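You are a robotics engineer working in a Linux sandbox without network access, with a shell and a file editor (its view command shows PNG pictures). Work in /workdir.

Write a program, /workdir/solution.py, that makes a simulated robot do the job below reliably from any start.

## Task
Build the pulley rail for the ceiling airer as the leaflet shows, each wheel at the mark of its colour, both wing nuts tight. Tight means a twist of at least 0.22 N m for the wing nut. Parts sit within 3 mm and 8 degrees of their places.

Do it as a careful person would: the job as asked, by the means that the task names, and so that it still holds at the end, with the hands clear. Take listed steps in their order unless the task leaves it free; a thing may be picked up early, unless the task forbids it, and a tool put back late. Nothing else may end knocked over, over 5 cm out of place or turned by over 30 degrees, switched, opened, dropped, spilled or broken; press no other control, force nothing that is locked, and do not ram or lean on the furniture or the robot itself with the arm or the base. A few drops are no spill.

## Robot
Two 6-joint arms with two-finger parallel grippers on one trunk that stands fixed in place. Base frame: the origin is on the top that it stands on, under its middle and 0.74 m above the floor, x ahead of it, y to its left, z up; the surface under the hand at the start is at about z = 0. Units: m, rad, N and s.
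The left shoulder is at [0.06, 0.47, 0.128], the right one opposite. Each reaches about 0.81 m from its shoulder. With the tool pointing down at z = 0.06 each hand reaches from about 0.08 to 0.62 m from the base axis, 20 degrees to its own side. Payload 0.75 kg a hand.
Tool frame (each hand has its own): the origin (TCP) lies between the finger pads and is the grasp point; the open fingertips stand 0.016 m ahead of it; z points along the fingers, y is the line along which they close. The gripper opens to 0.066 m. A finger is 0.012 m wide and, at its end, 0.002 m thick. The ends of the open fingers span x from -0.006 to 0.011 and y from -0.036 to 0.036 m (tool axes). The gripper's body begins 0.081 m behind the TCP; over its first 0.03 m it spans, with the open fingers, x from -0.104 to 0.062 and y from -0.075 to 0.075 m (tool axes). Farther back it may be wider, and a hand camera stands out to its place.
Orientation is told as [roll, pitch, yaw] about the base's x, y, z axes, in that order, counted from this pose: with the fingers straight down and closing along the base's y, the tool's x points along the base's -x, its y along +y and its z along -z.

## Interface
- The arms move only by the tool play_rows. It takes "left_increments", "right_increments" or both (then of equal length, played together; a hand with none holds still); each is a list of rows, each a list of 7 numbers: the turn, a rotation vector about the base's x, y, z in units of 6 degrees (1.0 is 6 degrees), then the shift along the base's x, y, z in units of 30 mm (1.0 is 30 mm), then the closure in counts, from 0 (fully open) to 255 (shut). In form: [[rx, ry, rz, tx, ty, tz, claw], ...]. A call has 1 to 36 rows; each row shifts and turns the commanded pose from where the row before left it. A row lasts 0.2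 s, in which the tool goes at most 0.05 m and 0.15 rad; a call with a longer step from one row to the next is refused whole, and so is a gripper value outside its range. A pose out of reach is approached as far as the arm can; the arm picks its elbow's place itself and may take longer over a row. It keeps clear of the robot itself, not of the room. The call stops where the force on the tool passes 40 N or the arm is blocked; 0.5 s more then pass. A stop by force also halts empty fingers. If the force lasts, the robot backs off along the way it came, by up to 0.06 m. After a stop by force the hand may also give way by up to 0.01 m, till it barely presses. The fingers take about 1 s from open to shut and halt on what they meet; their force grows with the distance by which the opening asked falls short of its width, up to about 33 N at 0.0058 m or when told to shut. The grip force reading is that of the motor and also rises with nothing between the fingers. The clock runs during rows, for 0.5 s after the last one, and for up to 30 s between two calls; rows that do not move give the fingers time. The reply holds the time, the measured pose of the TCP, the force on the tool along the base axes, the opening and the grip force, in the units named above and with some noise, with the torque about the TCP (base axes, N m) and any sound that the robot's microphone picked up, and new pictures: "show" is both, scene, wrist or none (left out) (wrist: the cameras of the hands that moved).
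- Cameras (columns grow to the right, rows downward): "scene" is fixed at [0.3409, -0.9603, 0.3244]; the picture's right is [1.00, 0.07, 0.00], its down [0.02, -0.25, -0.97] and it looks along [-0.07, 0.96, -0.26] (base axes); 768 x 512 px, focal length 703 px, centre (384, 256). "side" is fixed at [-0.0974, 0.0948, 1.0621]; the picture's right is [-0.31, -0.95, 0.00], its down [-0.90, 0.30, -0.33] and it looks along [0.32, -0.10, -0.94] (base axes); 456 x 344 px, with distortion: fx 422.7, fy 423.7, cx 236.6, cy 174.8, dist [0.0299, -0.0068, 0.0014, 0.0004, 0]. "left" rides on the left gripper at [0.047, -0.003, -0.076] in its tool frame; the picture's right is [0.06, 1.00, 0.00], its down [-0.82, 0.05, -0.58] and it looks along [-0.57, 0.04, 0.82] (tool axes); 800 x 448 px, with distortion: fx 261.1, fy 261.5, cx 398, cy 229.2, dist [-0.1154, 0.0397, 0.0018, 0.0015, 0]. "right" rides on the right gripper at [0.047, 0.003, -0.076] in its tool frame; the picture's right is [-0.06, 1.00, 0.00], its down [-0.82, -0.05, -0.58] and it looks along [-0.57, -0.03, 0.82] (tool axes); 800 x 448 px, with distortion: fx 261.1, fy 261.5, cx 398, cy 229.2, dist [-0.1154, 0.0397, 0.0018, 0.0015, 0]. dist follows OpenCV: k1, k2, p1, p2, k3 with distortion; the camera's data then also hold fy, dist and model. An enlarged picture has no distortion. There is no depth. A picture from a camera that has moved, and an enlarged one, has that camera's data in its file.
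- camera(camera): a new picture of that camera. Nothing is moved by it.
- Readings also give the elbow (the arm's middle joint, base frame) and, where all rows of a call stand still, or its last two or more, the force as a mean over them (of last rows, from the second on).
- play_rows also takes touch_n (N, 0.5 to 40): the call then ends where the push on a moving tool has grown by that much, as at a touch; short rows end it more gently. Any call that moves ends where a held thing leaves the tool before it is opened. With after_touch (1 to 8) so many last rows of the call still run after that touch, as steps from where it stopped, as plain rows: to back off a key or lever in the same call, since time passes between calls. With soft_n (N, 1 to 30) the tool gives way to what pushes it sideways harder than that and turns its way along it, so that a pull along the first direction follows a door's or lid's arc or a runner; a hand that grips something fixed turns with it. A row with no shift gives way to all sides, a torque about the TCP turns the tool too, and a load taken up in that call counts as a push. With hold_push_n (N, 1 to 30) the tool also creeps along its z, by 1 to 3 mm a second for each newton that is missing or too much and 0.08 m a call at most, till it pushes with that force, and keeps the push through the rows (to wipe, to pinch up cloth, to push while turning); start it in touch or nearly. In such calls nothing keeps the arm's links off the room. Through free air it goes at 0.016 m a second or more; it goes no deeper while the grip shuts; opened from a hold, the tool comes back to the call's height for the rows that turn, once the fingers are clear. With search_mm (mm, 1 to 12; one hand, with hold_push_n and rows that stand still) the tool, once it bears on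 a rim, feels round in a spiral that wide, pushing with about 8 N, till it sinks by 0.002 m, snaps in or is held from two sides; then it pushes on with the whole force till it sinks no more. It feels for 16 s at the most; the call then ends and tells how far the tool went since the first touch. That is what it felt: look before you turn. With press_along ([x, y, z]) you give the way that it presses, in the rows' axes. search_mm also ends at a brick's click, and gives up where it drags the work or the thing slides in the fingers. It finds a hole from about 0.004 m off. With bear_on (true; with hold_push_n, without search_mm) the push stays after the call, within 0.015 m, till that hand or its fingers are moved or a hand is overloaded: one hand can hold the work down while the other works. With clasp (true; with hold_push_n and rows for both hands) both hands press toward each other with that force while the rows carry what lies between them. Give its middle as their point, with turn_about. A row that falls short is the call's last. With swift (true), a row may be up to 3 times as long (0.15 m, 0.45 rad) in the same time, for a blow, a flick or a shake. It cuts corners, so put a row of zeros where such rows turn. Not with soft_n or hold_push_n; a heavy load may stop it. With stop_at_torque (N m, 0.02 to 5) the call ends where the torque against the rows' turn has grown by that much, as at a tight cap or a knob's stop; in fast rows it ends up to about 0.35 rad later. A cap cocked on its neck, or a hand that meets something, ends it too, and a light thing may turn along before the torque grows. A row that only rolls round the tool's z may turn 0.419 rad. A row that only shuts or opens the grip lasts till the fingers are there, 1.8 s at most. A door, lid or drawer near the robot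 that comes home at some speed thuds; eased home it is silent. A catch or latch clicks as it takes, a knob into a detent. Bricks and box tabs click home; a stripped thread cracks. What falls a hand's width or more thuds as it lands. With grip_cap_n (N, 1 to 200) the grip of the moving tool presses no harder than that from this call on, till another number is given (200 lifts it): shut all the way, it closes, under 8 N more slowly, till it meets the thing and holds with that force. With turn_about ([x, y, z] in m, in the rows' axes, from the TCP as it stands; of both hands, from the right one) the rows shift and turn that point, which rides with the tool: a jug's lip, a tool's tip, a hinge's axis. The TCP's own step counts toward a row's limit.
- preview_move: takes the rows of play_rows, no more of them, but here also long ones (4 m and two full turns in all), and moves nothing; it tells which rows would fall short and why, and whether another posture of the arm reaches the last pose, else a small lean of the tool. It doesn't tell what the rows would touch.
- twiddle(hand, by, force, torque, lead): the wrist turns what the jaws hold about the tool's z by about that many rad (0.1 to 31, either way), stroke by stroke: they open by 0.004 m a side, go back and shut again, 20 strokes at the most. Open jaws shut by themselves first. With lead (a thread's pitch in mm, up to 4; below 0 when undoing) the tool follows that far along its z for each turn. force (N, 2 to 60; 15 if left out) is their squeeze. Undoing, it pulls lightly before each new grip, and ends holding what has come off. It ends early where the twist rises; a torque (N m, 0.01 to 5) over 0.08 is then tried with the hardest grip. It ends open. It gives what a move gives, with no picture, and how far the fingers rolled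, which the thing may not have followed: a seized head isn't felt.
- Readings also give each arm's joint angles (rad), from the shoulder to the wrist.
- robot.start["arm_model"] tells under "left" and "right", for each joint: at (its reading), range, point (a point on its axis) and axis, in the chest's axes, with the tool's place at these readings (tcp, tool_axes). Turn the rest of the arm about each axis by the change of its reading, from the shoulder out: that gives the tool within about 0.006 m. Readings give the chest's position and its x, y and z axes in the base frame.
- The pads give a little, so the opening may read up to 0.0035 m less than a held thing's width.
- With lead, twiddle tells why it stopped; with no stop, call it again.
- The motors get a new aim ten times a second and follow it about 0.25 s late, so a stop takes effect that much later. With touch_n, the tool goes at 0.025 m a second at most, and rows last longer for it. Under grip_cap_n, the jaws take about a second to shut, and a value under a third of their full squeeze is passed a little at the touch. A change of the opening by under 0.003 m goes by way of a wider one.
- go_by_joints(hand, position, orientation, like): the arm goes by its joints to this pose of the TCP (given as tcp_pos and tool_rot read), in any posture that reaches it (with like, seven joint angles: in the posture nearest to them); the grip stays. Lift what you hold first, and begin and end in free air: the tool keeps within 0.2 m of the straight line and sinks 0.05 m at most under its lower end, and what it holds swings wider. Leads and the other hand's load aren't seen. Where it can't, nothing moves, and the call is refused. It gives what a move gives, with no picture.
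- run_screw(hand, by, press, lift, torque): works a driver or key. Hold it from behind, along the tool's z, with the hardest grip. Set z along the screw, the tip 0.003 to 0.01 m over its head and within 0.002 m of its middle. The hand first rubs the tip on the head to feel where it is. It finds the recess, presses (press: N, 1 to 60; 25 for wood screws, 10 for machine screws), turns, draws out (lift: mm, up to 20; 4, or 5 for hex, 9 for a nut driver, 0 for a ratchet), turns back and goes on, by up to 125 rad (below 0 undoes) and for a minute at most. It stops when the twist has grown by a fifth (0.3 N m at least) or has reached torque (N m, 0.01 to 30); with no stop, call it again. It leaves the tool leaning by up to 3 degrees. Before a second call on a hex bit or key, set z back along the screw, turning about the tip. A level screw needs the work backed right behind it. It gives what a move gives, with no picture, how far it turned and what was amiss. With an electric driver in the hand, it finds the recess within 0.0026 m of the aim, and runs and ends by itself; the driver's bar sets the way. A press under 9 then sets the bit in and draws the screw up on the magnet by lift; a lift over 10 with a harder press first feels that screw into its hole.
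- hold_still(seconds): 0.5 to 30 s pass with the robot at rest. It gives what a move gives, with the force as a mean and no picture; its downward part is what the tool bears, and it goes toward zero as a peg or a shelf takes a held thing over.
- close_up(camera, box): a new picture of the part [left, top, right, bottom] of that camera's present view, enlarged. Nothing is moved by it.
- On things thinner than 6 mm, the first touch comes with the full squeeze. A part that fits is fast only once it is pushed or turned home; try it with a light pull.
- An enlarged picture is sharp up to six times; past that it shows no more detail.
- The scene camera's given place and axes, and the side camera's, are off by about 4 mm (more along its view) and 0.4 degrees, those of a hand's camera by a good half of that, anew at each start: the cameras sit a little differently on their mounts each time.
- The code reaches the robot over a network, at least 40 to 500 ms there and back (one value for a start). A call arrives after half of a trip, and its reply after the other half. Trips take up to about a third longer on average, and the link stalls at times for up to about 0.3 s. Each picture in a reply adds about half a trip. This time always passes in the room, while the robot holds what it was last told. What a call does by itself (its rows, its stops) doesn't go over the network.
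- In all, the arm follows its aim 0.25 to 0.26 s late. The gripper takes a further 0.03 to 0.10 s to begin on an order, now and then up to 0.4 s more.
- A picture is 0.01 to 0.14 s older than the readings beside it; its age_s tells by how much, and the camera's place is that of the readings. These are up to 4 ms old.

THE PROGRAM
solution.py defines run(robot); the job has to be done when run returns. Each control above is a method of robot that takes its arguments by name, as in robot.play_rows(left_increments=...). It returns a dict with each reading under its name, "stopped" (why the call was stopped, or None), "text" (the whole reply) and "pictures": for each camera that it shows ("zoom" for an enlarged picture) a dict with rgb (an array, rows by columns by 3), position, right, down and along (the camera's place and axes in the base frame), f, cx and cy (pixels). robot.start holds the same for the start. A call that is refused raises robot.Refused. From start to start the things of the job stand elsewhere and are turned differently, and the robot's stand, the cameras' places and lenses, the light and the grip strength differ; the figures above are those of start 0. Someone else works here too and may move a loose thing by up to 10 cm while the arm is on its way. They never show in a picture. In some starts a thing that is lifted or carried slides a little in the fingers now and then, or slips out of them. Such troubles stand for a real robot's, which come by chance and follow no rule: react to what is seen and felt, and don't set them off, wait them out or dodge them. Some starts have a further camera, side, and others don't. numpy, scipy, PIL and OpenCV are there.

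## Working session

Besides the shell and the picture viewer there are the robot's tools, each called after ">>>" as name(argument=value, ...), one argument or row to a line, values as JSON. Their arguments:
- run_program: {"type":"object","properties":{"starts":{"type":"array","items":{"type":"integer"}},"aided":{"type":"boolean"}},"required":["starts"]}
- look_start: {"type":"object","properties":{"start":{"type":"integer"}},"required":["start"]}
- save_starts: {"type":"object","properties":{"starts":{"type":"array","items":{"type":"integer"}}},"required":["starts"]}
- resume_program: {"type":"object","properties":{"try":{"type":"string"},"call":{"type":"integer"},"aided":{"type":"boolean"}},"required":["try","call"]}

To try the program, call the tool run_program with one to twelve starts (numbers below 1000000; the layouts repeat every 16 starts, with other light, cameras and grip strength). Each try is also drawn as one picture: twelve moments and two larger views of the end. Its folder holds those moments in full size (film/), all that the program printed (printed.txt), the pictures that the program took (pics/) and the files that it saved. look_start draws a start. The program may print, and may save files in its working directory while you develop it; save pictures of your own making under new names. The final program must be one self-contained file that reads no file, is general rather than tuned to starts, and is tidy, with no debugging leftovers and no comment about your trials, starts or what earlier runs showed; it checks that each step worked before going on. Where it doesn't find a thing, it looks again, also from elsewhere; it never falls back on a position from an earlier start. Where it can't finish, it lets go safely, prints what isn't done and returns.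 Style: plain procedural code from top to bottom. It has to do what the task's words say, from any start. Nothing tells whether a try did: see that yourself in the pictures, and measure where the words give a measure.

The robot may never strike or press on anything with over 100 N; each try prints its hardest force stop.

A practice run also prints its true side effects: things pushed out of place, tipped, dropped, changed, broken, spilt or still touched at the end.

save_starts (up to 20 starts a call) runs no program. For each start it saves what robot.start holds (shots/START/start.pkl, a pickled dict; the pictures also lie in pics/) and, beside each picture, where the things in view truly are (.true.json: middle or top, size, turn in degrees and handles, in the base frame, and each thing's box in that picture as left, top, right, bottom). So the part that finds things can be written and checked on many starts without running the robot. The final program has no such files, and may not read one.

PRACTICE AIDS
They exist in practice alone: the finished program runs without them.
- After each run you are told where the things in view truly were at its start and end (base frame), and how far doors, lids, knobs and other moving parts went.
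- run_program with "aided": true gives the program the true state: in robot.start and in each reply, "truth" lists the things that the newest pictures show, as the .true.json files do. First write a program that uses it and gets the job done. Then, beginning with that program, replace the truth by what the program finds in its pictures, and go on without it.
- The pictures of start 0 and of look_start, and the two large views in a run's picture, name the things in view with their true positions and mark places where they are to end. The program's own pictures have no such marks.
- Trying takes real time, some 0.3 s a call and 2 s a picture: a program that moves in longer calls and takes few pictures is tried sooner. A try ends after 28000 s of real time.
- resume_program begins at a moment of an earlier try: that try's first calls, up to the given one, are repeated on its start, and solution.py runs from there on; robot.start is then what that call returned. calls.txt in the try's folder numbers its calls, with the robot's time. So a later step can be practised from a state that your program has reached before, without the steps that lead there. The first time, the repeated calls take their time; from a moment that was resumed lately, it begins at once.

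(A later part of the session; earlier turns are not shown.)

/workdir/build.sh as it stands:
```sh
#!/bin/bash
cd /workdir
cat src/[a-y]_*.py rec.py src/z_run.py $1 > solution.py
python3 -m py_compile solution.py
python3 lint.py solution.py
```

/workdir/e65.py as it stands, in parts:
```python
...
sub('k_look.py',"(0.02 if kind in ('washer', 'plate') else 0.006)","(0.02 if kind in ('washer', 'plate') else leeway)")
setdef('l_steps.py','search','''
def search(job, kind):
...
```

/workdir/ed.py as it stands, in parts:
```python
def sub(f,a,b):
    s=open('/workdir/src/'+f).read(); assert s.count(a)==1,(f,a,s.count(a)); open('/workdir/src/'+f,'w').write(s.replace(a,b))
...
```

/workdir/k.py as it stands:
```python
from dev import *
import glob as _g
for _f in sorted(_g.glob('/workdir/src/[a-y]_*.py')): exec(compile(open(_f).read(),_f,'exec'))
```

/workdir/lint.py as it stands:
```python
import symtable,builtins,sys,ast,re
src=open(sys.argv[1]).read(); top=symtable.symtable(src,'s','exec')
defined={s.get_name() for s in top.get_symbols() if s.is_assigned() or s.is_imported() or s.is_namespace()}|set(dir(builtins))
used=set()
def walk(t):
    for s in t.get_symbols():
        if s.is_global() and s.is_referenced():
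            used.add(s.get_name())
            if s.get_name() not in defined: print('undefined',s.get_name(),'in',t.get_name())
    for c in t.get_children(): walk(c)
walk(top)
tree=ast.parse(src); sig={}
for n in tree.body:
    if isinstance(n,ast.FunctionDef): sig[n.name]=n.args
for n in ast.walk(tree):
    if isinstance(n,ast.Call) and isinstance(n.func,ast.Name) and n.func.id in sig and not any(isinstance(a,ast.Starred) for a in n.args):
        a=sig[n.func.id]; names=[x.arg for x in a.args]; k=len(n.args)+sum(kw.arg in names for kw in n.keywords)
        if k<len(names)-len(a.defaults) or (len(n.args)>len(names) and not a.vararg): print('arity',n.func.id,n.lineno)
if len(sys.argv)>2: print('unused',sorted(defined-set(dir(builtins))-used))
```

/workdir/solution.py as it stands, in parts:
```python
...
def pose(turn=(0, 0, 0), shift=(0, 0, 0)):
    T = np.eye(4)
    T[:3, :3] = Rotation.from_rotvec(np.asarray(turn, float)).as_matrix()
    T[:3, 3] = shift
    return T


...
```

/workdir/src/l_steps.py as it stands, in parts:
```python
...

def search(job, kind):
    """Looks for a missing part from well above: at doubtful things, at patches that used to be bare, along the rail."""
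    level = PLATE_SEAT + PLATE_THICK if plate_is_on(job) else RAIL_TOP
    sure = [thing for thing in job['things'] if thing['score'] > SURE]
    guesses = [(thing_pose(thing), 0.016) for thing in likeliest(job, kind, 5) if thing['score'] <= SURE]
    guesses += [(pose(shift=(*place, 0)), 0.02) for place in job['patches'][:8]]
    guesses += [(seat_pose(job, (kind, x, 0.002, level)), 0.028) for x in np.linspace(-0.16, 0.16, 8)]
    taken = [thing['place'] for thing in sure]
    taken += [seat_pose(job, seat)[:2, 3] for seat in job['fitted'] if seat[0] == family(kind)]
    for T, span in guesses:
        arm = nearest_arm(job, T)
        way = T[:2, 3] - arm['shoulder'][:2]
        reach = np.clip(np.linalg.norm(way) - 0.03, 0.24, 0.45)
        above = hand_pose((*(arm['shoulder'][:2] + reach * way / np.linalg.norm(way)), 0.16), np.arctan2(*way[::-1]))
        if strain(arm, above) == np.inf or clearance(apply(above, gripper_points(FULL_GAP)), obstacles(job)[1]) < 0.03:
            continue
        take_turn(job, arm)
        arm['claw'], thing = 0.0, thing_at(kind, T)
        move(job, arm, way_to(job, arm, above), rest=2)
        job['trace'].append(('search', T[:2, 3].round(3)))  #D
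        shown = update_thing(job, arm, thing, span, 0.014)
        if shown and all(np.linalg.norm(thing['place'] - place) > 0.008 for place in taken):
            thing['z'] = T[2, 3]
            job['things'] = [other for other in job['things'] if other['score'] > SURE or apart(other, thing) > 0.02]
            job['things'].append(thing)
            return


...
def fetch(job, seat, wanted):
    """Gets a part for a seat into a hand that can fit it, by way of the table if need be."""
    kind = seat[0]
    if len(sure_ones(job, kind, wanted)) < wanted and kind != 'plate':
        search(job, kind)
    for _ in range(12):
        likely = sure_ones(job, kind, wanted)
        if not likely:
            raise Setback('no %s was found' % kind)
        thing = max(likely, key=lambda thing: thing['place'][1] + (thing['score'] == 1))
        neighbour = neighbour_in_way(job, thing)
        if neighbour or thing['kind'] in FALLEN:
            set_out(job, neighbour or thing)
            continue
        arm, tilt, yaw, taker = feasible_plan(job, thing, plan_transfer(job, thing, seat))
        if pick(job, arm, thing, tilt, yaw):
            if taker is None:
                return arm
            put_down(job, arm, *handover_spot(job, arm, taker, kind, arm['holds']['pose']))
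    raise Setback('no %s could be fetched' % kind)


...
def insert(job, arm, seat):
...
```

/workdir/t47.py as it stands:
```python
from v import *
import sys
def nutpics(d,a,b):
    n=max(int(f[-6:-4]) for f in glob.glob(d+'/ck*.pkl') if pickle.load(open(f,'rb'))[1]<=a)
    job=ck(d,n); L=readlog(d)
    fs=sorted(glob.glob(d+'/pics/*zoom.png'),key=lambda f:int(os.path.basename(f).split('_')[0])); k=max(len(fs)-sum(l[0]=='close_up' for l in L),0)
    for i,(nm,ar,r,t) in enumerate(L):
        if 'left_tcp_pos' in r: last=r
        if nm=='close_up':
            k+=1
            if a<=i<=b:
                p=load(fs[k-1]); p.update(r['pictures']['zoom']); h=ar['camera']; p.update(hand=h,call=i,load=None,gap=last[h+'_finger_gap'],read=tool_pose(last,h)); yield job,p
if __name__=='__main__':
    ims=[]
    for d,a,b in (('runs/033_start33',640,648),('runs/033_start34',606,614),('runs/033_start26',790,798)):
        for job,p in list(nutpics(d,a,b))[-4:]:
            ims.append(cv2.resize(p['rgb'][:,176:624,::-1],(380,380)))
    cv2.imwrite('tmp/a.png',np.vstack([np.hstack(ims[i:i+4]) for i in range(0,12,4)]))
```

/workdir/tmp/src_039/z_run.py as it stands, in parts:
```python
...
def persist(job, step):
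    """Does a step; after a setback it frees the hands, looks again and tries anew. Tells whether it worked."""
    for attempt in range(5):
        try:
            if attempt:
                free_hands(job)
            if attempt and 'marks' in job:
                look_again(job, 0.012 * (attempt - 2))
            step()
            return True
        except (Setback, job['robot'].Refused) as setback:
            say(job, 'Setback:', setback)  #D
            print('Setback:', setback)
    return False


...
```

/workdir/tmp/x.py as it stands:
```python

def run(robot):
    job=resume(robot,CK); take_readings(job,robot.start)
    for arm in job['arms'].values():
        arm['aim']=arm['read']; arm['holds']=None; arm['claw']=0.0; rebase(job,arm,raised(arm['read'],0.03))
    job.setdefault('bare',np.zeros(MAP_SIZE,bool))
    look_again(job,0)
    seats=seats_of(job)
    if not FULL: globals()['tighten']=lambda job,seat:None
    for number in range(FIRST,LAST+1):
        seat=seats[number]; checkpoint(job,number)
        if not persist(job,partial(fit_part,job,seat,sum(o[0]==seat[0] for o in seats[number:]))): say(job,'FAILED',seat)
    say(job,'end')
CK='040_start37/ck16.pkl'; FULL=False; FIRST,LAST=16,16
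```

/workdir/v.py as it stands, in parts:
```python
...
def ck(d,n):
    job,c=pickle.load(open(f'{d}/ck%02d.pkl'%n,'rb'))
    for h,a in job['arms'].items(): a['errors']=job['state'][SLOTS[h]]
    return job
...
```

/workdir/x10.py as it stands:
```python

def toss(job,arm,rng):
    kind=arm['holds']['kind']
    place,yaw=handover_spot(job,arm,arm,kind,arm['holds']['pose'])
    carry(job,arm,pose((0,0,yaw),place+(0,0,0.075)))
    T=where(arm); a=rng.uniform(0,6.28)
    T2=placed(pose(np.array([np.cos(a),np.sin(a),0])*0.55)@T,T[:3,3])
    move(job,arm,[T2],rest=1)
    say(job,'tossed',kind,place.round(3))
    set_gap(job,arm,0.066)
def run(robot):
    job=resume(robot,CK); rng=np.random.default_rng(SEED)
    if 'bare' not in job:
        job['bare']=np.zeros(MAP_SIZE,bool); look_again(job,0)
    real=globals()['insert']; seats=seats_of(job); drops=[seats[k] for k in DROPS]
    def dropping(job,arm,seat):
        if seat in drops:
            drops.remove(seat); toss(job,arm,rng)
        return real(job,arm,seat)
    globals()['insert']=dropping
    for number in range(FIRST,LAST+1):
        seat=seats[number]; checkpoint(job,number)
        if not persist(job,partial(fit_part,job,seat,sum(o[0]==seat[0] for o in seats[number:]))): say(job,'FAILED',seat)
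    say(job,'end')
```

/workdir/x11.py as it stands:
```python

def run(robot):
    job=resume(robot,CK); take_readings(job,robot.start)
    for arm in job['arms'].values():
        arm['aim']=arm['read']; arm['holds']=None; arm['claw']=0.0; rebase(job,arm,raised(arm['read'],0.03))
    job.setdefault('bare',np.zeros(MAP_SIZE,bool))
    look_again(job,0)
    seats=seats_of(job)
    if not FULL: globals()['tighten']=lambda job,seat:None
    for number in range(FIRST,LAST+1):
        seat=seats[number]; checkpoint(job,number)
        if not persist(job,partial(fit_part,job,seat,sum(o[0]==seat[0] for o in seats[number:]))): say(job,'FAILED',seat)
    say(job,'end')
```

```bash
cd /workdir; (sed 's/\*0.55)/*0.7)/' x10.py; echo "CK='034_start43/ck00.pkl'; SEED=5; DROPS=[0,1,5,6,7,8,9]; FIRST,LAST=0,9") > tmp/x.py; ./build.sh tmp/x.py; sed -i 's/for attempt in range(5):/for attempt in range(3):/; s/for _ in range(12):/for _ in range(7):/' solution.py
```

```text
(no output)
```

>>> resume_program(
  try="034_start43",
  call=37,
)

```text
start 43: the program ran to its end; ended at 1590 s after 617 calls; force stops 1, the hardest at 45 N; side effects: none; picture: runs/043_start43/film.png
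truly, at the start (base frame, m): steel pulley rail middle [0.31, -0.067, 0.02], turned -82.0 degrees; white guide roller middle [0.23, -0.144, 0.009], turned 147.0 degrees; white guide roller middle [0.223, -0.412, 0.009], turned 180.0 degrees; white guide roller middle [0.156, -0.155, 0.009], turned 61.0 degrees; brass bush middle [0.325, 0.345, 0.009], turned 131.0 degrees; red pulley wheel middle [0.338, 0.206, 0.007], turned -129.0 degrees; brass bush middle [0.039, 0.256, 0.009], turned 141.0 degrees; yellow pulley wheel middle [0.115, -0.027, 0.007], turned 13.0 degrees; brass bush middle [0.515, 0.239, 0.009], turned -94.0 degrees; green pulley wheel middle [0.255, 0.166, 0.007], turned 84.0 degrees; brass bush middle [0.44, 0.147, 0.009], turned 100.0 degrees; blue pulley wheel middle [0.203, 0.085, 0.007], turned 64.0 degrees; teal cover plate middle [0.438, -0.074, 0.014], turned -86.0 degrees; black spacer middle [0.138, -0.09, 0.009], turned -79.0 degrees; orange fibre washer middle [0.453, -0.291, 0.016], turned -86.0 degrees; black spacer middle [0.114, -0.182, 0.009], turned 134.0 degrees
truly, at the end (base frame, m): steel pulley rail middle [0.303, -0.065, 0.02], turned -83.0 degrees; white guide roller middle [0.315, 0.0, 0.014], turned 175.0 degrees; white guide roller middle [0.331, -0.127, 0.014], turned -104.0 degrees; white guide roller middle [0.323, -0.063, 0.014], turned 74.0 degrees; brass bush middle [0.312, -0.161, 0.014], turned -19.0 degrees; red pulley wheel middle [0.29, 0.029, 0.014], turned -141.0 degrees; brass bush middle [0.29, 0.029, 0.014], turned 170.0 degrees; yellow pulley wheel middle [0.115, -0.027, 0.007], turned 13.0 degrees; brass bush middle [0.305, -0.098, 0.014], turned 162.0 degrees; green pulley wheel middle [0.255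, 0.166, 0.007], turned 84.0 degrees; brass bush middle [0.297, -0.034, 0.014], turned 69.0 degrees; blue pulley wheel middle [0.203, 0.085, 0.007], turned 64.0 degrees; teal cover plate middle [0.438, -0.074, 0.014], turned -86.0 degrees; black spacer middle [0.272, -0.004, 0.015], turned -84.0 degrees; orange fibre washer middle [0.453, -0.291, 0.016], turned -86.0 degrees; black spacer middle [0.319, -0.21, 0.014], turned 0.0 degrees
Setback: the spacer slipped out of the fingers
Setback: the lying spacer is not where it was
Setback: the left arm was stopped on its way
Setback: the lying spacer is not where it was
Setback: the spacer slipped out of the fingers
Setback: the bush slipped out of the fingers
Setback: the bush slipped out of the fingers
Setback: the bush slipped out of the fingers
Setback: the bush slipped out of the fingers
Setback: the red slipped out of the fingers
```

```bash
cd /workdir; grep -v "^    m[0-9]* .*(p,\|^    m[0-9]* .*(r,\|patches\|^ *$\|\] \[(" runs/043_start43/trace.txt | cut -c1-420 | head -90; grep -n "spacer', array" runs/043_start43/trace.txt | grep -o "^[0-9]*:\[[0-9]*\]\|('[a-z ]*spacer', array([^)]*), [0-9.]*)" | tr '\n' ' ' | cut -c1-1200
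```

```text
[20] step 0
[22] spacer [ 0.137 -0.09 ] left 0.17 285 0.34 
    (see,spacer,(0.88),([-0.3,-0.2,-0.2]),([ 0.1,-0.5])) 0.8/7/0.6 0.6/-0/0.3 (at,([-0.1,-1.3, 3.6])) (at,([-1.2,-0.3, 0.2])) (gap,0.0188)
[32] tossed spacer [ 0.205 -0.005  0.   ]
[33] Setback: the spacer slipped out of the fingers
    (search,([0.238,0.5 ])) (see,spacer,(0.24),([ -8.2, 14.6,-12.1]),([1.4,0.1])) (see,lying spacer,(0.82),([ -8.1, 18.3,-11. ]),([0. ,0.6])) 
[56] lying spacer [0.229 0.518] left -0.68 90 4.58 
    (see,lying spacer,(0.67),([ 3.5,-11.4, 12. ]),([0. ,0.1])) (see,spacer,(0.26),([ 5.4,-8.7,-2.7]),([-0.8,-0.5]))
[58] Setback: the lying spacer is not where it was
    (search,([ 0.485,-0.288])) (see,spacer,(0.14),([ -4.8, 8.1,-13.7]),([-0.3,-0.1])) (see,lying spacer,(0.5),([ -3.6, 9.1,-22.9]),([ 0. ,-0.1])) (search,([0.272,0.48 ])) (see,spacer,(0.25),([ 18.5,-10.7, -1.4]),([-0.3,-0.1])) (see,lying spacer,(0.84),([ 18.5,-14.3, 4.3]),([ 0. ,-0.3])) 
[85] lying spacer [0.291 0.466] left 0.75 90 4.45 
[86] Setback: the left arm was stopped on its way
[86] FAILED ('spacer', -0.145, 0.0, 0.005)
[86] step 1
[87] lying spacer [0.291 0.466] left 0.75 90 4.45 
    (see,lying spacer,(0.42),([-16.3, -7.2, 0.4]),([ 0.4,-0. ])) (see,spacer,(0.15),([-17.4, -0.8, 19.9]),([ 0.3,-0. ]))
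[89] Setback: the lying spacer is not where it was
[112] spacer [ 0.114 -0.182] right 0 75 0.0 
    (see,spacer,(0.88),([-0.4, 0.3, 1.9]),([0.4,0.1])) 0.7/6/0.6 0.3/4/0.6 (at,([-1. , 0.3, 0. ])) (gap,0.019)
[121] tossed spacer [ 0.205 -0.005  0.   ]
[122] Setback: the spacer slipped out of the fingers
[143] spacer [ 0.256 -0.049] right 0 30 0.02 
    (see,spacer,(0.87),([-0.2,-0.5, 0.6]),([0.7,0. ])) 0.3/8/0.3 0.7/2/0.3 (at,([-0.4, 0.3, 0.9])) (gap,0.0185) (turn,127) m0 (rail,((0.92),)) (held,(0.85),([ 0.2, 0.6,-0. , 0.1,-0. ,-0.4])) 0.2/7/0.2 0.3/3/0.1 (z,([ 0.5, 0.4,32.2])) (z,([-0.8,-0.5,29.2])) (z,([-0.5, 0. ,-0.3])) m1 (rail,((0.81),)) (see,spacer,(0.87),([ 0.5, 0.5,-0.7]),([ 0.3,-0. ]))
[161] step 2
[162] roller [ 0.231 -0.144] right 0 60 0.04 
    (see,roller,(0.83),([-1.1, 0.7, 1.9]),([ 0.4,-0.5])) 0.8/8/0.2 1.9/2/0.4 0.9/1/0.2 (at,([ 1.4,-0.5, 1.7])) (gap,0.0125) (turn,172) m1 (rail,((0.91),)) (held,(0.84),([-0.2,-0. ,-0. ,-0.6, 0.1,-0.6])) 0.5/8/0.2 0.5/4/0.3 (z,([ 0.1, 0.1,12. ])) (z,([-0.3,-0.3, 0.4])) m2 (rail,((0.84),)) (see,roller,(0.79),([-0.1,-0.3,-0.1]),([ 0.2,-0.7]))
[180] step 3
[181] roller [ 0.156 -0.156] right 0 75 0.02 
    (see,roller,(0.85),([-0.5, 0.5, 2.6]),([ 0.4,-0.5])) 0.3/7/0.3 0.5/4/0.3 (at,([ 1. ,-0.2,-0.3])) (gap,0.0123) (turn,172) m1 (rail,((0.89),)) (held,(0.83),([ 0.3,-0.2,-0. ,-0. ,-0.1,-0.7])) 0.8/8/0.5 0.5/3/0.5 (z,([ 0.3,-0.4,12.3])) (z,([ 0.1,-0.6, 0.2])) m1 (rail,((0.83),)) (see,roller,(0.8),([-0. ,-0. ,-1.2]),([-0.3,-0.3]))
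[198] step 4
[199] roller [ 0.223 -0.411] right 0 15 0.02 
    (see,roller,(0.88),([-0.1,-0.8, 1.6]),([ 0.1,-0.2])) 1.0/8/0.6 0.8/4/0.6 (at,([ 0.3,-0.9, 0.3])) (gap,0.0124) (turn,172) m0 (rail,((0.91),)) (held,(0.87),([-1. , 0.3, 0. , 0. ,-0.1,-0.5])) 0.9/8/1.0 1.7/2/1.2 0.7/1/1.0 (z,([ 0.2, 1.7,17.4])) (z,([-0.4,-0.5,14.7])) (z,([-4.7,-4.6, 7.8])) (z,([-4.6,-4.6, 0.2])) m12 (rail,((0.81),)) (see,roller,(0.68),([-0.3,-0.5, 0.6]),([ 0.4,-0.6]))
[219] step 5
[221] bush [0.322 0.345] left -0.33 255 1.25 
    (see,bush,(0.84),([ 2. ,-0.8,-0.8]),([0.3,1.4])) 0.8/7/0.2 0.2/3/0.3 (at,([ 0.3,-0. , 1.4])) (gap,0.0129)
[230] tossed bush [ 0.205 -0.005  0.   ]
[231] Setback: the bush slipped out of the fingers
[252] bush [0.041 0.256] left 0 270 0.0 
    (see,bush,(0.93),([-2.5, 0.2,-1. ]),([0.1,0.2])) 0.6/7/0.2 0.5/3/0.2 (at,([-0.1,-0.7, 1. ])) (gap,0.0129) (turn,23) m1 (rail,((0.88),)) (held,(0.93),([ 0.1,-0.1,-0. ,-0. , 0. , 0.3])) 0.6/5/0.4 0.7/4/0.3 (z,([-0.3,-0.6,23.1])) (z,([-1.1, 1.6,16.1])) (z,([-1. , 1.2,-0.3])) m2 (rail,((0.9),)) (see,bush,(0.88),([-0.1,-0. ,-0.1]),([0.2,0.2]))
[270] step 6
[271] bush [0.511 0.24 ] left 0.17 270 0.45 
    (see,bush,(0.92),([ 3.3,-0.5, 0.3]),([-0. , 0.1])) 0.6/7/0.4 0.4/3/0.3 (at,([ 0.2,-0.3,-0.1])) (gap,0.0128)
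[280] tossed bush [0.16 0.16 0.  ]
[281] Setback: the bush slipped out of the fingers
[302] bush [0.438 0.148] left 0.17 315 0.34 
    (see,bush,(0.91),([ 1.8,-0.6,-0.4]),([-0., 0.])) 1.3/8/0.1 0.4/4/0.5 (at,([-0.8, 0.2,-0.7])) (gap,0.0131) (turn,8) m0 (rail,((0.82),)) (held,(0.84),([-0.2,-0.1,-0. , 0.1, 0.1,-0. ])) 1.5/6/0.4 0.9/4/0.1 0.9/2/0.1 0.6/-0/0.0 (z,([-0.1, 0.3,21.2])) (z,([-0.5, 1.4,16.5])) (z,([-0.5, 1.1,-0.2])) m1 (rail,((0.81),)) (see,bush,(0.85),([-0.3, 0.4, 0.6]),([-0.1, 0.3]))
[322] step 7
[323] bush [0.153 0.146] left 0.33 285 0.95 
    (see,bush,(0.69),([ 0.3,-0.3,-2.5]),([-0.2,-0.7])) (see,lying bush,(0.39),([ 2.4,-5.7,-8.5]),([-0., 0.])) (see,upturned bush,(0.39),([ 0.2, -0.4,-18.2]),([-0.2, 0.3])) 1.0/7/0.1 0.2/4/0.2 (at,([ 0.4,-0.7,-0.1])) (gap,0.0124)
[332] tossed bush [0.16 0.16 0.  ]
[333] Setback: the bush slipped out of the fingers
[354] bush [0.133 0.21 ] left 0.33 285 0.95 
    (see,bush,(0.33),([ 1.1,-3.6,-5.9]),([ 0.1,-0.6])) (see,lying bush,(0.28),([ 5.1,-3.9,-1.1]),([-0.7, 0. ])) (see,upturned bush,(0.63),([ 0.8,-2.8,-2.4]),([ 0.2,-0.3])) 
[357] upturned bush [0.134 0.207] left -0.52 285 5.6 
    (see,upturned bush,(0.72),([-0.2, 1. ,-0.3]),([-0. ,-0.1])) (see,bush,(0.41),([-0.2, 1. ,14. ]),([ 0.2,-1.5])) (see,lying bush,(0.31),([-4.7, 2. ,10.4]),([ 0.4,-0.7])) 0.7/7/0.3 0.9/4/0.3 (at,([ 0.3,-0.3,-0.4])) (gap,0.0181) (held,(0.61),([ 0.1, 3.3,-0.5,-3.1,-0. , 5. ])) 1.9/8/3.7 | 0.5/7/0.0 0.3/3/0.2 (down,(2.7)) 
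[375] lying bush [0.445 0.175] left -0.35 45 2.02 
    (see,lying bush,(0.8),([ 5.5, 7.4,-2. ]),([0.4,0.5])) (see,bush,(0.34),([4.2,6. ,6.9]),([0.3,0.7])) (see,upturned bush,(0.26),([ 3.3, 4.8,-5.9]),([-0.1,-0.1])) (see,lying bush,(0.75),([-0. , 0.3, 0.7]),([0.2,0.3])) (see,bush,(0.31),([-0.8,-0.3, 6.1]),([-0.2,-0.3])) (see,upturned bush,(0.21),([-3.6,-1.1,-2.2]),([-0. ,-0.1])) 0.7/9/0.0 0.3/2/0.2 (at,([ 0.6,-0.3, 2.4])) (at,([ 0.4,-0.1, 1.4])) (gap,0.0126) (held,(0.
[395] bush [0.4  0.16] left 0.33 315 0.95 
    (see,bush,(0.89),([ 6.6, 3.6,-0.4]),([-0.1, 0.1])) (see,bush,(0.9),([-0. ,-0.3, 0.3]),([-0.2, 0.1])) 1.2/7/0.2 1.0/3/0.3 0.6/0/0.2 (at,([ 0.6,-0.9, 2.8])) (at,([-0.4, 0.5, 0.2])) (gap,0.0128) (turn,8) m0 (rail,((0.84),)) (held,(0.83),([-0.1,-0.3, 0. ,-0.4, 0. , 0. ])) 0.5/7/0.2 1.2/2/0.3 2.1/-1/0.7 1.8/0/0.4 | 1.0/7/0.2 0.5/-1/0.2 (z,([ 0.6,-0.3,23.8])) (z,([-1. , 3.5,14.4])) (z,([-1.1, 3. , 0.1])) m2 (rail,((0.8
[422] step 8
[424] bush [ 0.174 -0.049] right 0 75 0.0 
    (see,bush,(0.21),([ 4.4, 2. ,-6.8]),([ 0.3,-0.1])) (see,lying bush,(0.71),([3.1,1.5,0.1]),([1.1,0.6])) (see,upturned bush,(0.18),([-1.8,-2.5, 4.8]),([ 0.1,-0. ])) 
[428] lying bush [ 0.177 -0.047] left 0.9 -152 1.26 
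    (see,lying bush,(0.59),([-0.2,-0.9,-0.6]),([-1.1,-0.6])) (see,bush,(0.34),([-4.8,-3.4,-3.2]),([-0.1, 0.3])) (see,upturned bush,(0.41),([-1.3,-1.5, 0.8]),([0.5,0.1])) 0.2/7/0.1 0.7/3/0.2 (at,([ 0.3,-0.9, 3.8])) (at,([ 0.7,-2.8, 3.8])) (at,([ 0.8,-2.6, 3.9])) (gap,0.0127) (held,(0.49),([-0. ,14.3, 0.6, 2.1,-0.3, 5. ])) 0.8/-2/9.8 | 0.8/8/0.0 1.0/4/0.1 (down,(0.9)) 
[448] bush [0.158 0.161] left 0 285 1.0 over
    (see,bush,(0.94),([ 1. ,-2.3,-0.3]),([-0.1, 0. ])) 1.3/9/0.3 0.6/4/0.3 (at,([ 0.5, 0.6,-0.3])) (gap,0.0128) (held,(0.88),([-0.2,-0.2,-0. ,-0. , 0. , 0.3])) 0.8/7/0.3 1.7/1/0.5 (down,(0.2)) 
[465] bush [ 0.206 -0.006] right 0 75 0.0 
    (see,bush,(0.94),([-0.5, 0.3, 1.3]),([ 0.3,-0.1])) 0.3/7/0.4 0.8/4/0.1 (at,([ 0.2,-0.5,-0.9])) (gap,0.0126)
[474] tossed bush [ 0.205 -0.005  0.   ]
[475] Setback: the bush slipped out of the fingers
[496] bush [ 0.156 -0.047] right 0 0 0.09 
    (see,bush,(0.36),([ 7.5,-1.6,-6.6]),([ 0.1,-0.1])) (see,lying bush,(0.37),([3.5,1.6,8.4]),([-0.1,-0.6])) (see,upturned bush,(0.64),([ 0. ,-2. ,-0.7]),([ 0.8,-0.5])) 
[499] upturned bush [ 0.156 -0.049] right -0.52 0 5.67 
    (see,upturned bush,(0.73),([-0.2,-0.7,-0. ]),([0.1,0.1])) (see,bush,(0.41),([-0.2,-0.7,13.9]),([1.3,1.5])) (see,lying bush,(0.27),([-16.3, 11.2,-12.6]),([0. ,0.1])) 0.6/7/0.5 0.6/3/0.5 (at,([0.8,1.2,0.5])) (gap,0.0202) (held,(0.69),([ 0.5, 2.9,-0. ,-0.8, 0.2, 1.8])) 4.0/4/12.1 | 1.3/6/0.3 2.1/3/0.5 (down,(0.9)) 
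[518] lying bush [ 0.204 -0.004] left -0.68 135 1.15 
    (see,lying bush,(0.77),([-8.4, 8. ,-1.9]),([-0.6, 0.6])) (see,bush,(0.3),([-5.9, 5.6,-0.2]),([ 0.3,-0.8])) (see,upturned bush,(0.3),([-6.1, 6.1,-3.7]),([-0.,-0.])) (see,lying bush,(0.75),([-0.5, 0.1, 0.7]),([ 1.1,-1.1])) (see,bush,(0.25),([ 2.5,-2.5, 1.1]),([ 0.4,-0.4])) (see,upturned bush,(0.2),([ 2.1, 0.1,-7.4]),([-0., 0.])) 1.5/8/0.3 0.3/4/0.3 (at,([-0.3, 0. , 1.5])) (gap,0.0129) (held,(0.7),([ 0. , 0.6,-0.4, 
[538] bush [ 0.204 -0.021] right 0 75 0.0 
    (see,bush,(0.92),([-2.6, 1.5, 1.4]),([ 0.3,-0.2])) 0.4/8/0.3 0.9/3/0.2 (at,([-0.2, 0.7, 0.5])) (gap,0.0128) (turn,128) m1 (rail,((0.83),)) (held,(0.92),([ 0.4,-0.2, 0. ,-0.2, 0. ,-0.4])) 0.2/7/0.1 2.7/1/0.8 1.6/0/0.1 1.3/0/0.6 | 1.1/7/0.3 0.2/3/0.2 (z,([-0.9,-0.5,19.5])) (z,([-1.2,-0.3, 0.3])) m2 (rail,((0.8),)) (see,bush,(0.84),([-0.3,-0. ,-0. ]),([ 0.3,-0.5]))
[560] step 9
[562] red [0.337 0.207] left 0 315 0.0 
    (see,red,(0.87),([ 0.3,-0.1,-0.2]),([0.1,0.2])) 1.0/7/0.2 0.6/3/0.1 (at,([-0.1, 0.2, 0.6])) (gap,0.0426)
[571] tossed red [ 0.205 -0.005  0.   ]
[572] Setback: the red slipped out of the fingers
[593] red [ 0.21  -0.051] left 0 285 0.07 
    (see,red,(0.9),([ 0. ,-1.5, 1. ]),([-0.2, 0.3])) 0.9/7/0.2 0.6/2/0.4 (at,([ 0.6,-0.1, 2.7])) (at,([0.6,0.1,0.3])) (gap,0.0424) (turn,23) m1 (rail,((0.91),)) (held,(0.86),([-0.3, 0.1, 0. ,-0.4, 0.1,-1.6])) 0.9/7/0.6 1.1/2/0.6 1.3/1/0.6 1.1/1/1.1 | 0.5/8/0.1 0.3/3/0.3 (z,([ 0.1,-1. ,10.5])) (z,([ 0.2,-1. ,-0.3])) m0 (rail,((0.78),)) (see,red,(0.82),([ 0.3,-0.9,-1.1]),([-0. , 0.1]))
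[617] end
4:[20] ('spacer', array([ 0.137, -0.09 ]), 0.47) ('spacer', array([ 0.114, -0.182]), 0.56) 16:[52] ('spacer', array([ 0.114, -0.182]), 0.69) 24:[79] ('spacer', array([ 0.113, -0.182]), 0.65) 40:[111] ('spacer', array([ 0.114, -0.182]), 0.7) 50:[142] ('spacer', array([ 0.256, -0.049]), 0.4) 
```

View /workdir/runs/043_start43/film.png

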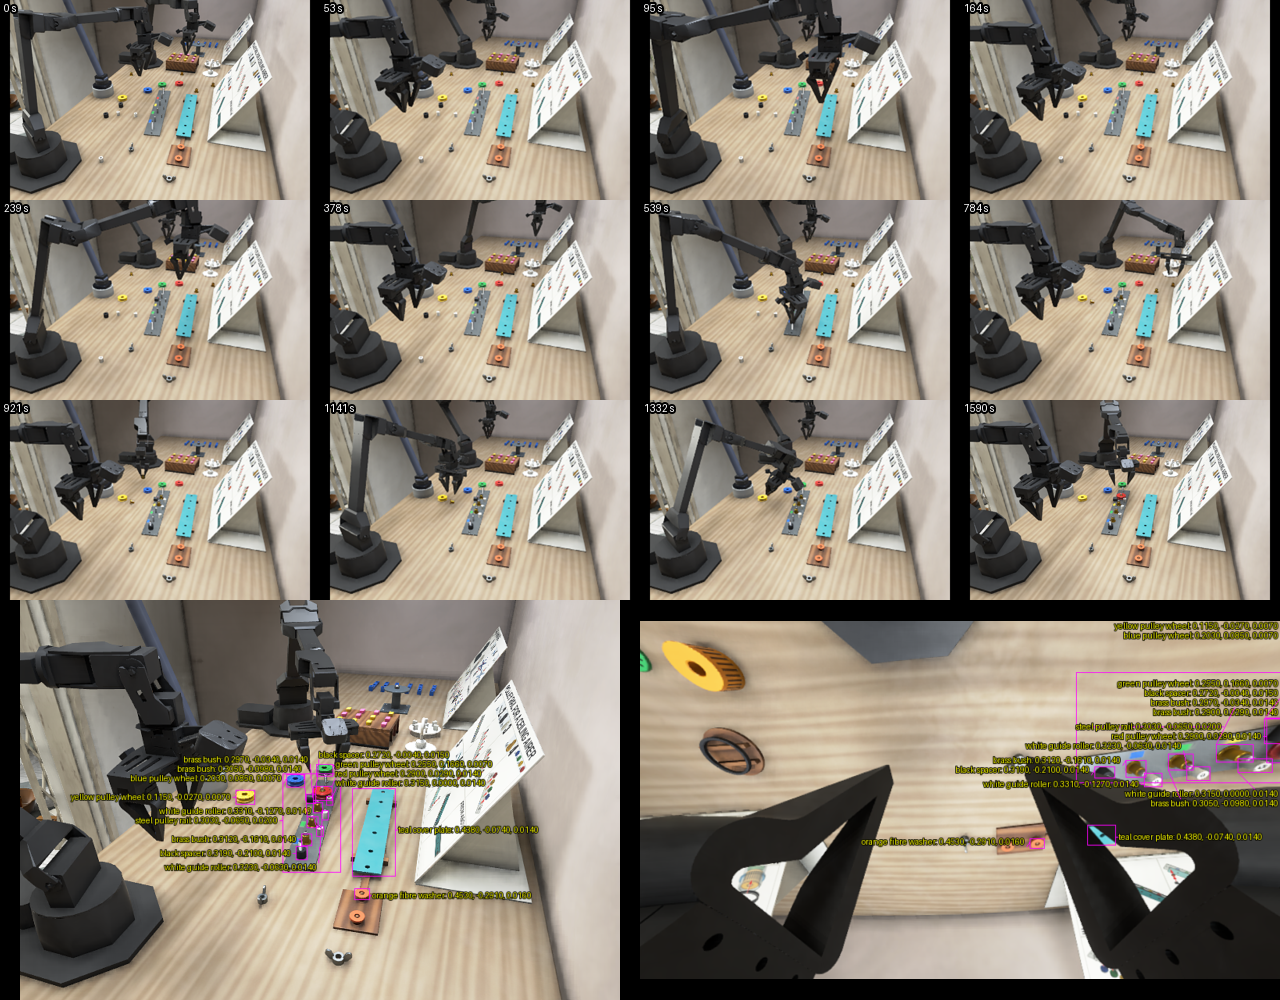

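```bash
cd /workdir; cat > t57.py <<'EOF'
from v import *
for d,ns in (('runs/043_start43',(0,1,2,6,8,9)),('runs/037_start43',(1,3,4,5,6)),('runs/038_start43',(17,)),('runs/042_start37',(16,))):
    for n in ns:
        try: job=ck(d,n)
        except Exception as e: continue
        o=job['others'][:,:2]
        c=lambda p:int((np.linalg.norm(o-p,axis=1)<0.05).sum())
        print(d[5:8],n,'P',[(tuple(np.round(p,2).tolist()),c(p)) for p in job.get('patches',[])])
        print('     T',[(t['kind'][:4],round(float(t['score']),2),c(t['place'])) for t in job['things'] if t['score']<=0.2 or c(t['place'])])
EOF
python3 t57.py; grep patches runs/037_start43/trace.txt runs/043_start43/trace.txt | cut -c1-220
```

```text
043 0 P []
     T [('wash', 0.18, 27)]
043 1 P [((0.49, -0.29), 0), ((0.27, 0.48), 41), ((0.31, 0.48), 48), ((0.35, 0.5), 58)]
     T [('bush', 0.07, 0), ('lyin', 1.0, 35)]
043 2 P [((0.23, 0.39), 10), ((0.48, -0.29), 0), ((0.29, 0.38), 8), ((0.36, 0.38), 18), ((0.23, 0.45), 12), ((0.29, 0.44), 11), ((0.35, 0.44), 16), ((0.21, 0.48), 17), ((0.4, 0.44), 10), ((0.24, 0.51), 26), ((0.34, 0.5), 33)]
     T [('bush', 0.43, 7), ('roll', 0.09, 44)]
043 6 P [((0.23, 0.39), 8), ((0.29, 0.38), 8), ((0.37, 0.38), 20), ((0.23, 0.45), 14), ((0.29, 0.45), 14), ((0.35, 0.44), 16), ((0.22, 0.48), 18), ((0.4, 0.45), 5), ((0.33, 0.48), 39), ((0.24, 0.51), 31), ((0.34, 0.5), 39), ((0.25, 0.54), 26), ((0.39, 0.51), 24)]
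     T [('wash', 0.15, 23), ('wash', 0.07, 44)]
043 8 P [((0.23, 0.39), 9), ((0.29, 0.38), 9), ((0.24, 0.45), 11), ((0.37, 0.38), 20), ((0.29, 0.45), 18), ((0.35, 0.44), 16), ((0.24, 0.51), 32), ((0.27, 0.5), 41), ((0.4, 0.45), 5), ((0.34, 0.5), 42), ((0.25, 0.54), 31), ((0.38, 0.53), 23), ((0.63, 0.16), 76)]
     T [('wash', 0.15, 27), ('roll', 0.08, 41)]
043 9 P [((0.44, -0.32), 0), ((0.48, -0.29), 0), ((0.23, 0.39), 8), ((0.29, 0.38), 8), ((0.37, 0.38), 19), ((0.23, 0.45), 13), ((0.63, 0.16), 76), ((0.29, 0.45), 17), ((0.35, 0.44), 16), ((0.4, 0.45), 6), ((0.29, 0.49), 42), ((0.27, 0.51), 46), ((0.25, 0.52), 34), ((0.36, 0.5), 45)]
     T [('wash', 0.11, 44)]
037 1 P [((0.23, 0.41), 8), ((0.36, 0.5), 61), ((0.4, 0.5), 31), ((0.4, 0.57), 27)]
     T [('roll', 0.08, 41)]
037 3 P [((0.24, 0.08), 0), ((0.23, 0.41), 11), ((0.24, 0.51), 53), ((0.36, 0.51), 57), ((0.39, 0.57), 29)]
     T [('roll', 0.09, 42)]
037 4 P [((0.18, 0.06), 1), ((0.44, -0.28), 0), ((0.48, -0.28), 0), ((0.48, -0.3), 0), ((0.23, 0.41), 6), ((0.38, 0.4), 13), ((0.31, 0.49), 48), ((0.26, 0.5), 63), ((0.37, 0.5), 39)]
     T [('blue', 0.34, 1), ('roll', 0.08, 45)]
037 5 P [((0.18, 0.06), 1), ((0.44, -0.28), 0), ((0.48, -0.28), 0), ((0.48, -0.3), 0), ((0.23, 0.41), 6), ((0.38, 0.4), 13), ((0.31, 0.49), 48), ((0.26, 0.5), 63), ((0.37, 0.5), 39)]
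     T [('blue', 0.34, 1), ('roll', 0.08, 45)]
037 6 P [((0.25, 0.06), 0), ((0.44, -0.28), 0), ((0.23, 0.41), 8), ((0.63, 0.17), 70), ((0.22, 0.48), 27), ((0.31, 0.49), 48), ((0.23, 0.5), 41), ((0.35, 0.5), 57), ((0.4, 0.5), 29), ((0.39, 0.57), 36)]
     T [('roll', 0.08, 43)]
038 17 P [((0.23, 0.41), 8), ((0.22, 0.48), 27), ((0.28, 0.5), 49), ((0.23, 0.51), 51), ((0.35, 0.51), 60), ((0.4, 0.51), 37), ((0.39, 0.57), 33)]
     T [('wash', 0.15, 26), ('roll', 0.11, 40)]
042 16 P [((0.33, -0.11), 0), ((0.33, 0.44), 33), ((0.33, 0.46), 48)]
     T [('nut', 0.13, 0), ('wash', 0.08, 0)]
runs/037_start43/trace.txt:[20] patches []
runs/037_start43/trace.txt:[51] patches [[0.233, 0.41], [0.358, 0.504], [0.4, 0.505], [0.397, 0.57]]
runs/037_start43/trace.txt:[121] patches [[0.238, 0.082], [0.233, 0.41], [0.238, 0.512], [0.358, 0.506], [0.392, 0.568]]
runs/037_start43/trace.txt:[178] patches [[0.181, 0.064], [0.233, 0.41], [0.308, 0.487], [0.268, 0.508], [0.238, 0.512], [0.36, 0.506], [0.395, 0.502], [0.385, 0.568]]
runs/037_start43/trace.txt:[207] patches [[0.18, 0.062], [0.438, -0.283], [0.482, -0.283], [0.478, -0.298], [0.233, 0.41], [0.385, 0.397], [0.308, 0.487], [0.261, 0.504], [0.368, 0.502]]
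runs/037_start43/trace.txt:[304] patches [[0.255, 0.062], [0.438, -0.278], [0.233, 0.41], [0.628, 0.17], [0.215, 0.482], [0.307, 0.485], [0.23, 0.504], [0.351, 0.504], [0.4, 0.505], [0.39, 0.568]]
runs/037_start43/trace.txt:[375] patches [[0.438, -0.278], [0.233, 0.41], [0.628, 0.17], [0.308, 0.487], [0.244, 0.513], [0.351, 0.504], [0.397, 0.502], [0.39, 0.568]]
runs/043_start43/trace.txt:[20] patches []
runs/043_start43/trace.txt:[52] patches [[0.238, 0.5], [0.408, 0.467], [0.349, 0.501], [0.392, 0.569]]
runs/043_start43/trace.txt:[79] patches [[0.485, -0.288], [0.272, 0.48], [0.31, 0.478], [0.348, 0.502]]
runs/043_start43/trace.txt:[111] patches [[0.227, 0.387], [0.342, 0.382], [0.391, 0.38], [0.289, 0.446], [0.224, 0.455], [0.346, 0.444], [0.404, 0.446], [0.238, 0.502], [0.354, 0.491], [0.25, 0.533], [0.383, 0.51]]
runs/043_start43/trace.txt:[142] patches [[0.23, 0.385], [0.483, -0.294], [0.288, 0.385], [0.362, 0.379], [0.235, 0.447], [0.29, 0.445], [0.348, 0.443], [0.213, 0.48], [0.397, 0.445], [0.241, 0.506], [0.344, 0.5]]
runs/043_start43/trace.txt:[250] patches [[0.231, 0.387], [0.288, 0.385], [0.367, 0.382], [0.235, 0.449], [0.29, 0.446], [0.347, 0.444], [0.22, 0.478], [0.4, 0.448], [0.33, 0.475], [0.241, 0.506], [0.342, 0.501], [0.248,
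runs/043_start43/trace.txt:[300] patches [[0.232, 0.388], [0.288, 0.385], [0.235, 0.449], [0.366, 0.381], [0.29, 0.445], [0.218, 0.475], [0.346, 0.444], [0.241, 0.506], [0.268, 0.507], [0.315, 0.49], [0.402, 0.445], [0.2
runs/043_start43/trace.txt:[352] patches [[0.233, 0.387], [0.288, 0.385], [0.235, 0.449], [0.367, 0.381], [0.29, 0.445], [0.349, 0.444], [0.241, 0.506], [0.27, 0.505], [0.4, 0.448], [0.338, 0.496], [0.25, 0.535], [0.377,
runs/043_start43/trace.txt:[495] patches [[0.437, -0.318], [0.482, -0.29], [0.231, 0.387], [0.288, 0.385], [0.366, 0.381], [0.235, 0.449], [0.628, 0.165], [0.29, 0.446], [0.347, 0.444], [0.403, 0.446], [0.289, 0.486], [0
runs/043_start43/trace.txt:[591] patches [[0.233, 0.387], [0.288, 0.385], [0.488, -0.298], [0.367, 0.381], [0.628, 0.165], [0.235, 0.449], [0.292, 0.445], [0.35, 0.445], [0.404, 0.447], [0.241, 0.506], [0.27, 0.505], [0.
```

```bash
cd /workdir; cat > tmp/e.py <<'EOF'
import sys; sys.path.insert(0,'/workdir')
from ed import *
sub('l_steps.py',"""    guesses += [(pose(shift=(*place, 0)), 0.02) for place in job['patches'][:8]]
""","""    guesses += [(pose(shift=(*place, 0)), 0.02) for place in job['patches']]
    guesses = [guess for guess in guesses if not amid_others(job, guess[0][:2, 3])][:10]
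""")
sub('l_steps.py',"""def search(job, kind):""",'''def amid_others(job, place):
    """Whether things that are no part of the job stand round a place."""
    distances = np.linalg.norm(job['others'][:, :2] - place, axis=1)
    return ((distances > 0.025) & (distances < 0.075)).sum() > 5


def search(job, kind):''')
EOF
python3 tmp/e.py; sed -i 's/c=lambda p:.*/c=lambda p:int(amid_others(job,p))/' t57.py; python3 t57.py | grep -o "(([-0-9., ]*), 0)" | sort | uniq -c | tr '\n' ' '; sed -n '68,72p' runs/043_start43/calls.txt; (cat x11.py; echo "CK='043_start43/ck00.pkl'; FULL=False; FIRST,LAST=0,0") > tmp/x.py; ./build.sh tmp/x.py; sed -i 's/for attempt in range(5):/for attempt in range(2):/; s/for _ in range(12):/for _ in range(6):/' solution.py
```

```text
      2 ((0.18, 0.06), 0)       1 ((0.24, 0.08), 0)       1 ((0.25, 0.06), 0)       1 ((0.33, -0.11), 0)       3 ((0.44, -0.28), 0)       1 ((0.44, -0.32), 0)       2 ((0.48, -0.28), 0)       2 ((0.48, -0.29), 0)       2 ((0.48, -0.3), 0)       1 ((0.49, -0.29), 0) 68 184.3 s play_rows
69 186.5 s play_rows
70 188.2 s play_rows
71 192.2 s play_rows
72 197.3 s play_rows
```

>>> resume_program(
  try="043_start43",
  call=70,
)

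```text
start 43: the program ran to its end; ended at 358 s after 57 calls; force stops 0; side effects: none; picture: runs/044_start43/film.png
truly, at the start (base frame, m): steel pulley rail middle [0.31, -0.067, 0.02], turned -82.0 degrees; white guide roller middle [0.23, -0.144, 0.009], turned 147.0 degrees; white guide roller middle [0.223, -0.412, 0.009], turned 180.0 degrees; white guide roller middle [0.156, -0.155, 0.009], turned 61.0 degrees; brass bush middle [0.325, 0.345, 0.009], turned 131.0 degrees; red pulley wheel middle [0.338, 0.206, 0.007], turned -129.0 degrees; brass bush middle [0.039, 0.256, 0.009], turned 141.0 degrees; yellow pulley wheel middle [0.115, -0.027, 0.007], turned 13.0 degrees; brass bush middle [0.515, 0.239, 0.009], turned -94.0 degrees; green pulley wheel middle [0.255, 0.166, 0.007], turned 84.0 degrees; brass bush middle [0.44, 0.147, 0.009], turned 100.0 degrees; blue pulley wheel middle [0.203, 0.085, 0.007], turned 64.0 degrees; teal cover plate middle [0.438, -0.074, 0.014], turned -86.0 degrees; black spacer middle [0.138, -0.09, 0.009], turned -79.0 degrees; orange fibre washer middle [0.453, -0.291, 0.016], turned -86.0 degrees; black spacer middle [0.114, -0.182, 0.009], turned 134.0 degrees
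truly, at the end (base frame, m): steel pulley rail middle [0.31, -0.067, 0.02], turned -82.0 degrees; white guide roller middle [0.23, -0.144, 0.009], turned 147.0 degrees; white guide roller middle [0.223, -0.412, 0.009], turned 180.0 degrees; white guide roller middle [0.156, -0.155, 0.009], turned 61.0 degrees; brass bush middle [0.325, 0.345, 0.009], turned 131.0 degrees; red pulley wheel middle [0.338, 0.206, 0.007], turned -129.0 degrees; brass bush middle [0.039, 0.256, 0.009], turned 141.0 degrees; yellow pulley wheel middle [0.115, -0.027, 0.007], turned 13.0 degrees; brass bush middle [0.515, 0.239, 0.009], turned -94.0 degrees; green pulley wheel middle [0.255, 0.166, 0.007], turned 84.0 degrees; brass bush middle [0.44, 0.147, 0.009], turned 100.0 degrees; blue pulley wheel middle [0.203, 0.085, 0.007], turned 64.0 degrees; teal cover plate middle [0.438, -0.074, 0.014], turned -86.0 degrees; black spacer middle [0.278, -0.003, 0.015], turned -85.0 degrees; orange fibre washer middle [0.453, -0.291, 0.016], turned -86.0 degrees; black spacer middle [0.114, -0.182, 0.009], turned 134.0 degrees
Setback: the lying spacer is not where it was
Setback: the lying spacer is not where it was
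```

```bash
cd /workdir; grep -v "^    m[0-9]* .*(p,\|^    m[0-9]* .*(r,\|^ *$\|\] \[(" runs/044_start43/trace.txt | cut -c1-1100; cat > t58.py <<'EOF'
from t47 import *
ims=[cv2.resize(p['rgb'][:,:,::-1],(533,299)) for job,p in nutpics('runs/044_start43',21,57)]
ims+=[ims[0]*0]*3
cv2.imwrite('tmp/a.png',np.vstack([np.hstack(ims[i:i+3]) for i in range(0,len(ims)-3,3)]))
EOF
python3 t58.py
```

```text
[21] patches []
[21] step 0
    (search,([0.287,0.092])) (see,spacer,(0.15),([ 4.5,-6.2, 6.8]),([-0.1,-0.2])) (see,lying spacer,(0.55),([-22.5, 8.3, -4.5]),([-0.9,-0.1])) 
[26] lying spacer [0.264 0.1  ] right 0.9 8 1.73 
    (see,lying spacer,(0.45),([ 11.8, -7. ,-19.4]),([-0. , 0.2])) (see,spacer,(0.32),([ -8. ,-14. , 21.9]),([-0.4,-0.1]))
[28] Setback: the lying spacer is not where it was
[50] patches [[0.337, 0.428], [0.332, 0.468], [0.355, 0.504], [0.238, 0.505], [0.392, 0.507], [0.385, 0.568]]
    (search,([0.287,0.092])) (see,spacer,(0.16),([ 4.5,-6.3, 6.8]),([-0.2,-0.2])) (see,lying spacer,(0.56),([-22.3, 7.7, -6.2]),([-0.7,-0.1])) 
[55] lying spacer [0.265 0.099] right 0.9 8 1.73 
    (see,lying spacer,(0.52),([ 5. , -0.1,-11.8]),([0.,0.])) (see,spacer,(0.26),([ -5.4,-13.8, 20.4]),([ 0.3,-0. ]))
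[57] Setback: the lying spacer is not where it was
[57] FAILED ('spacer', -0.145, 0.0, 0.005)
[57] end
```

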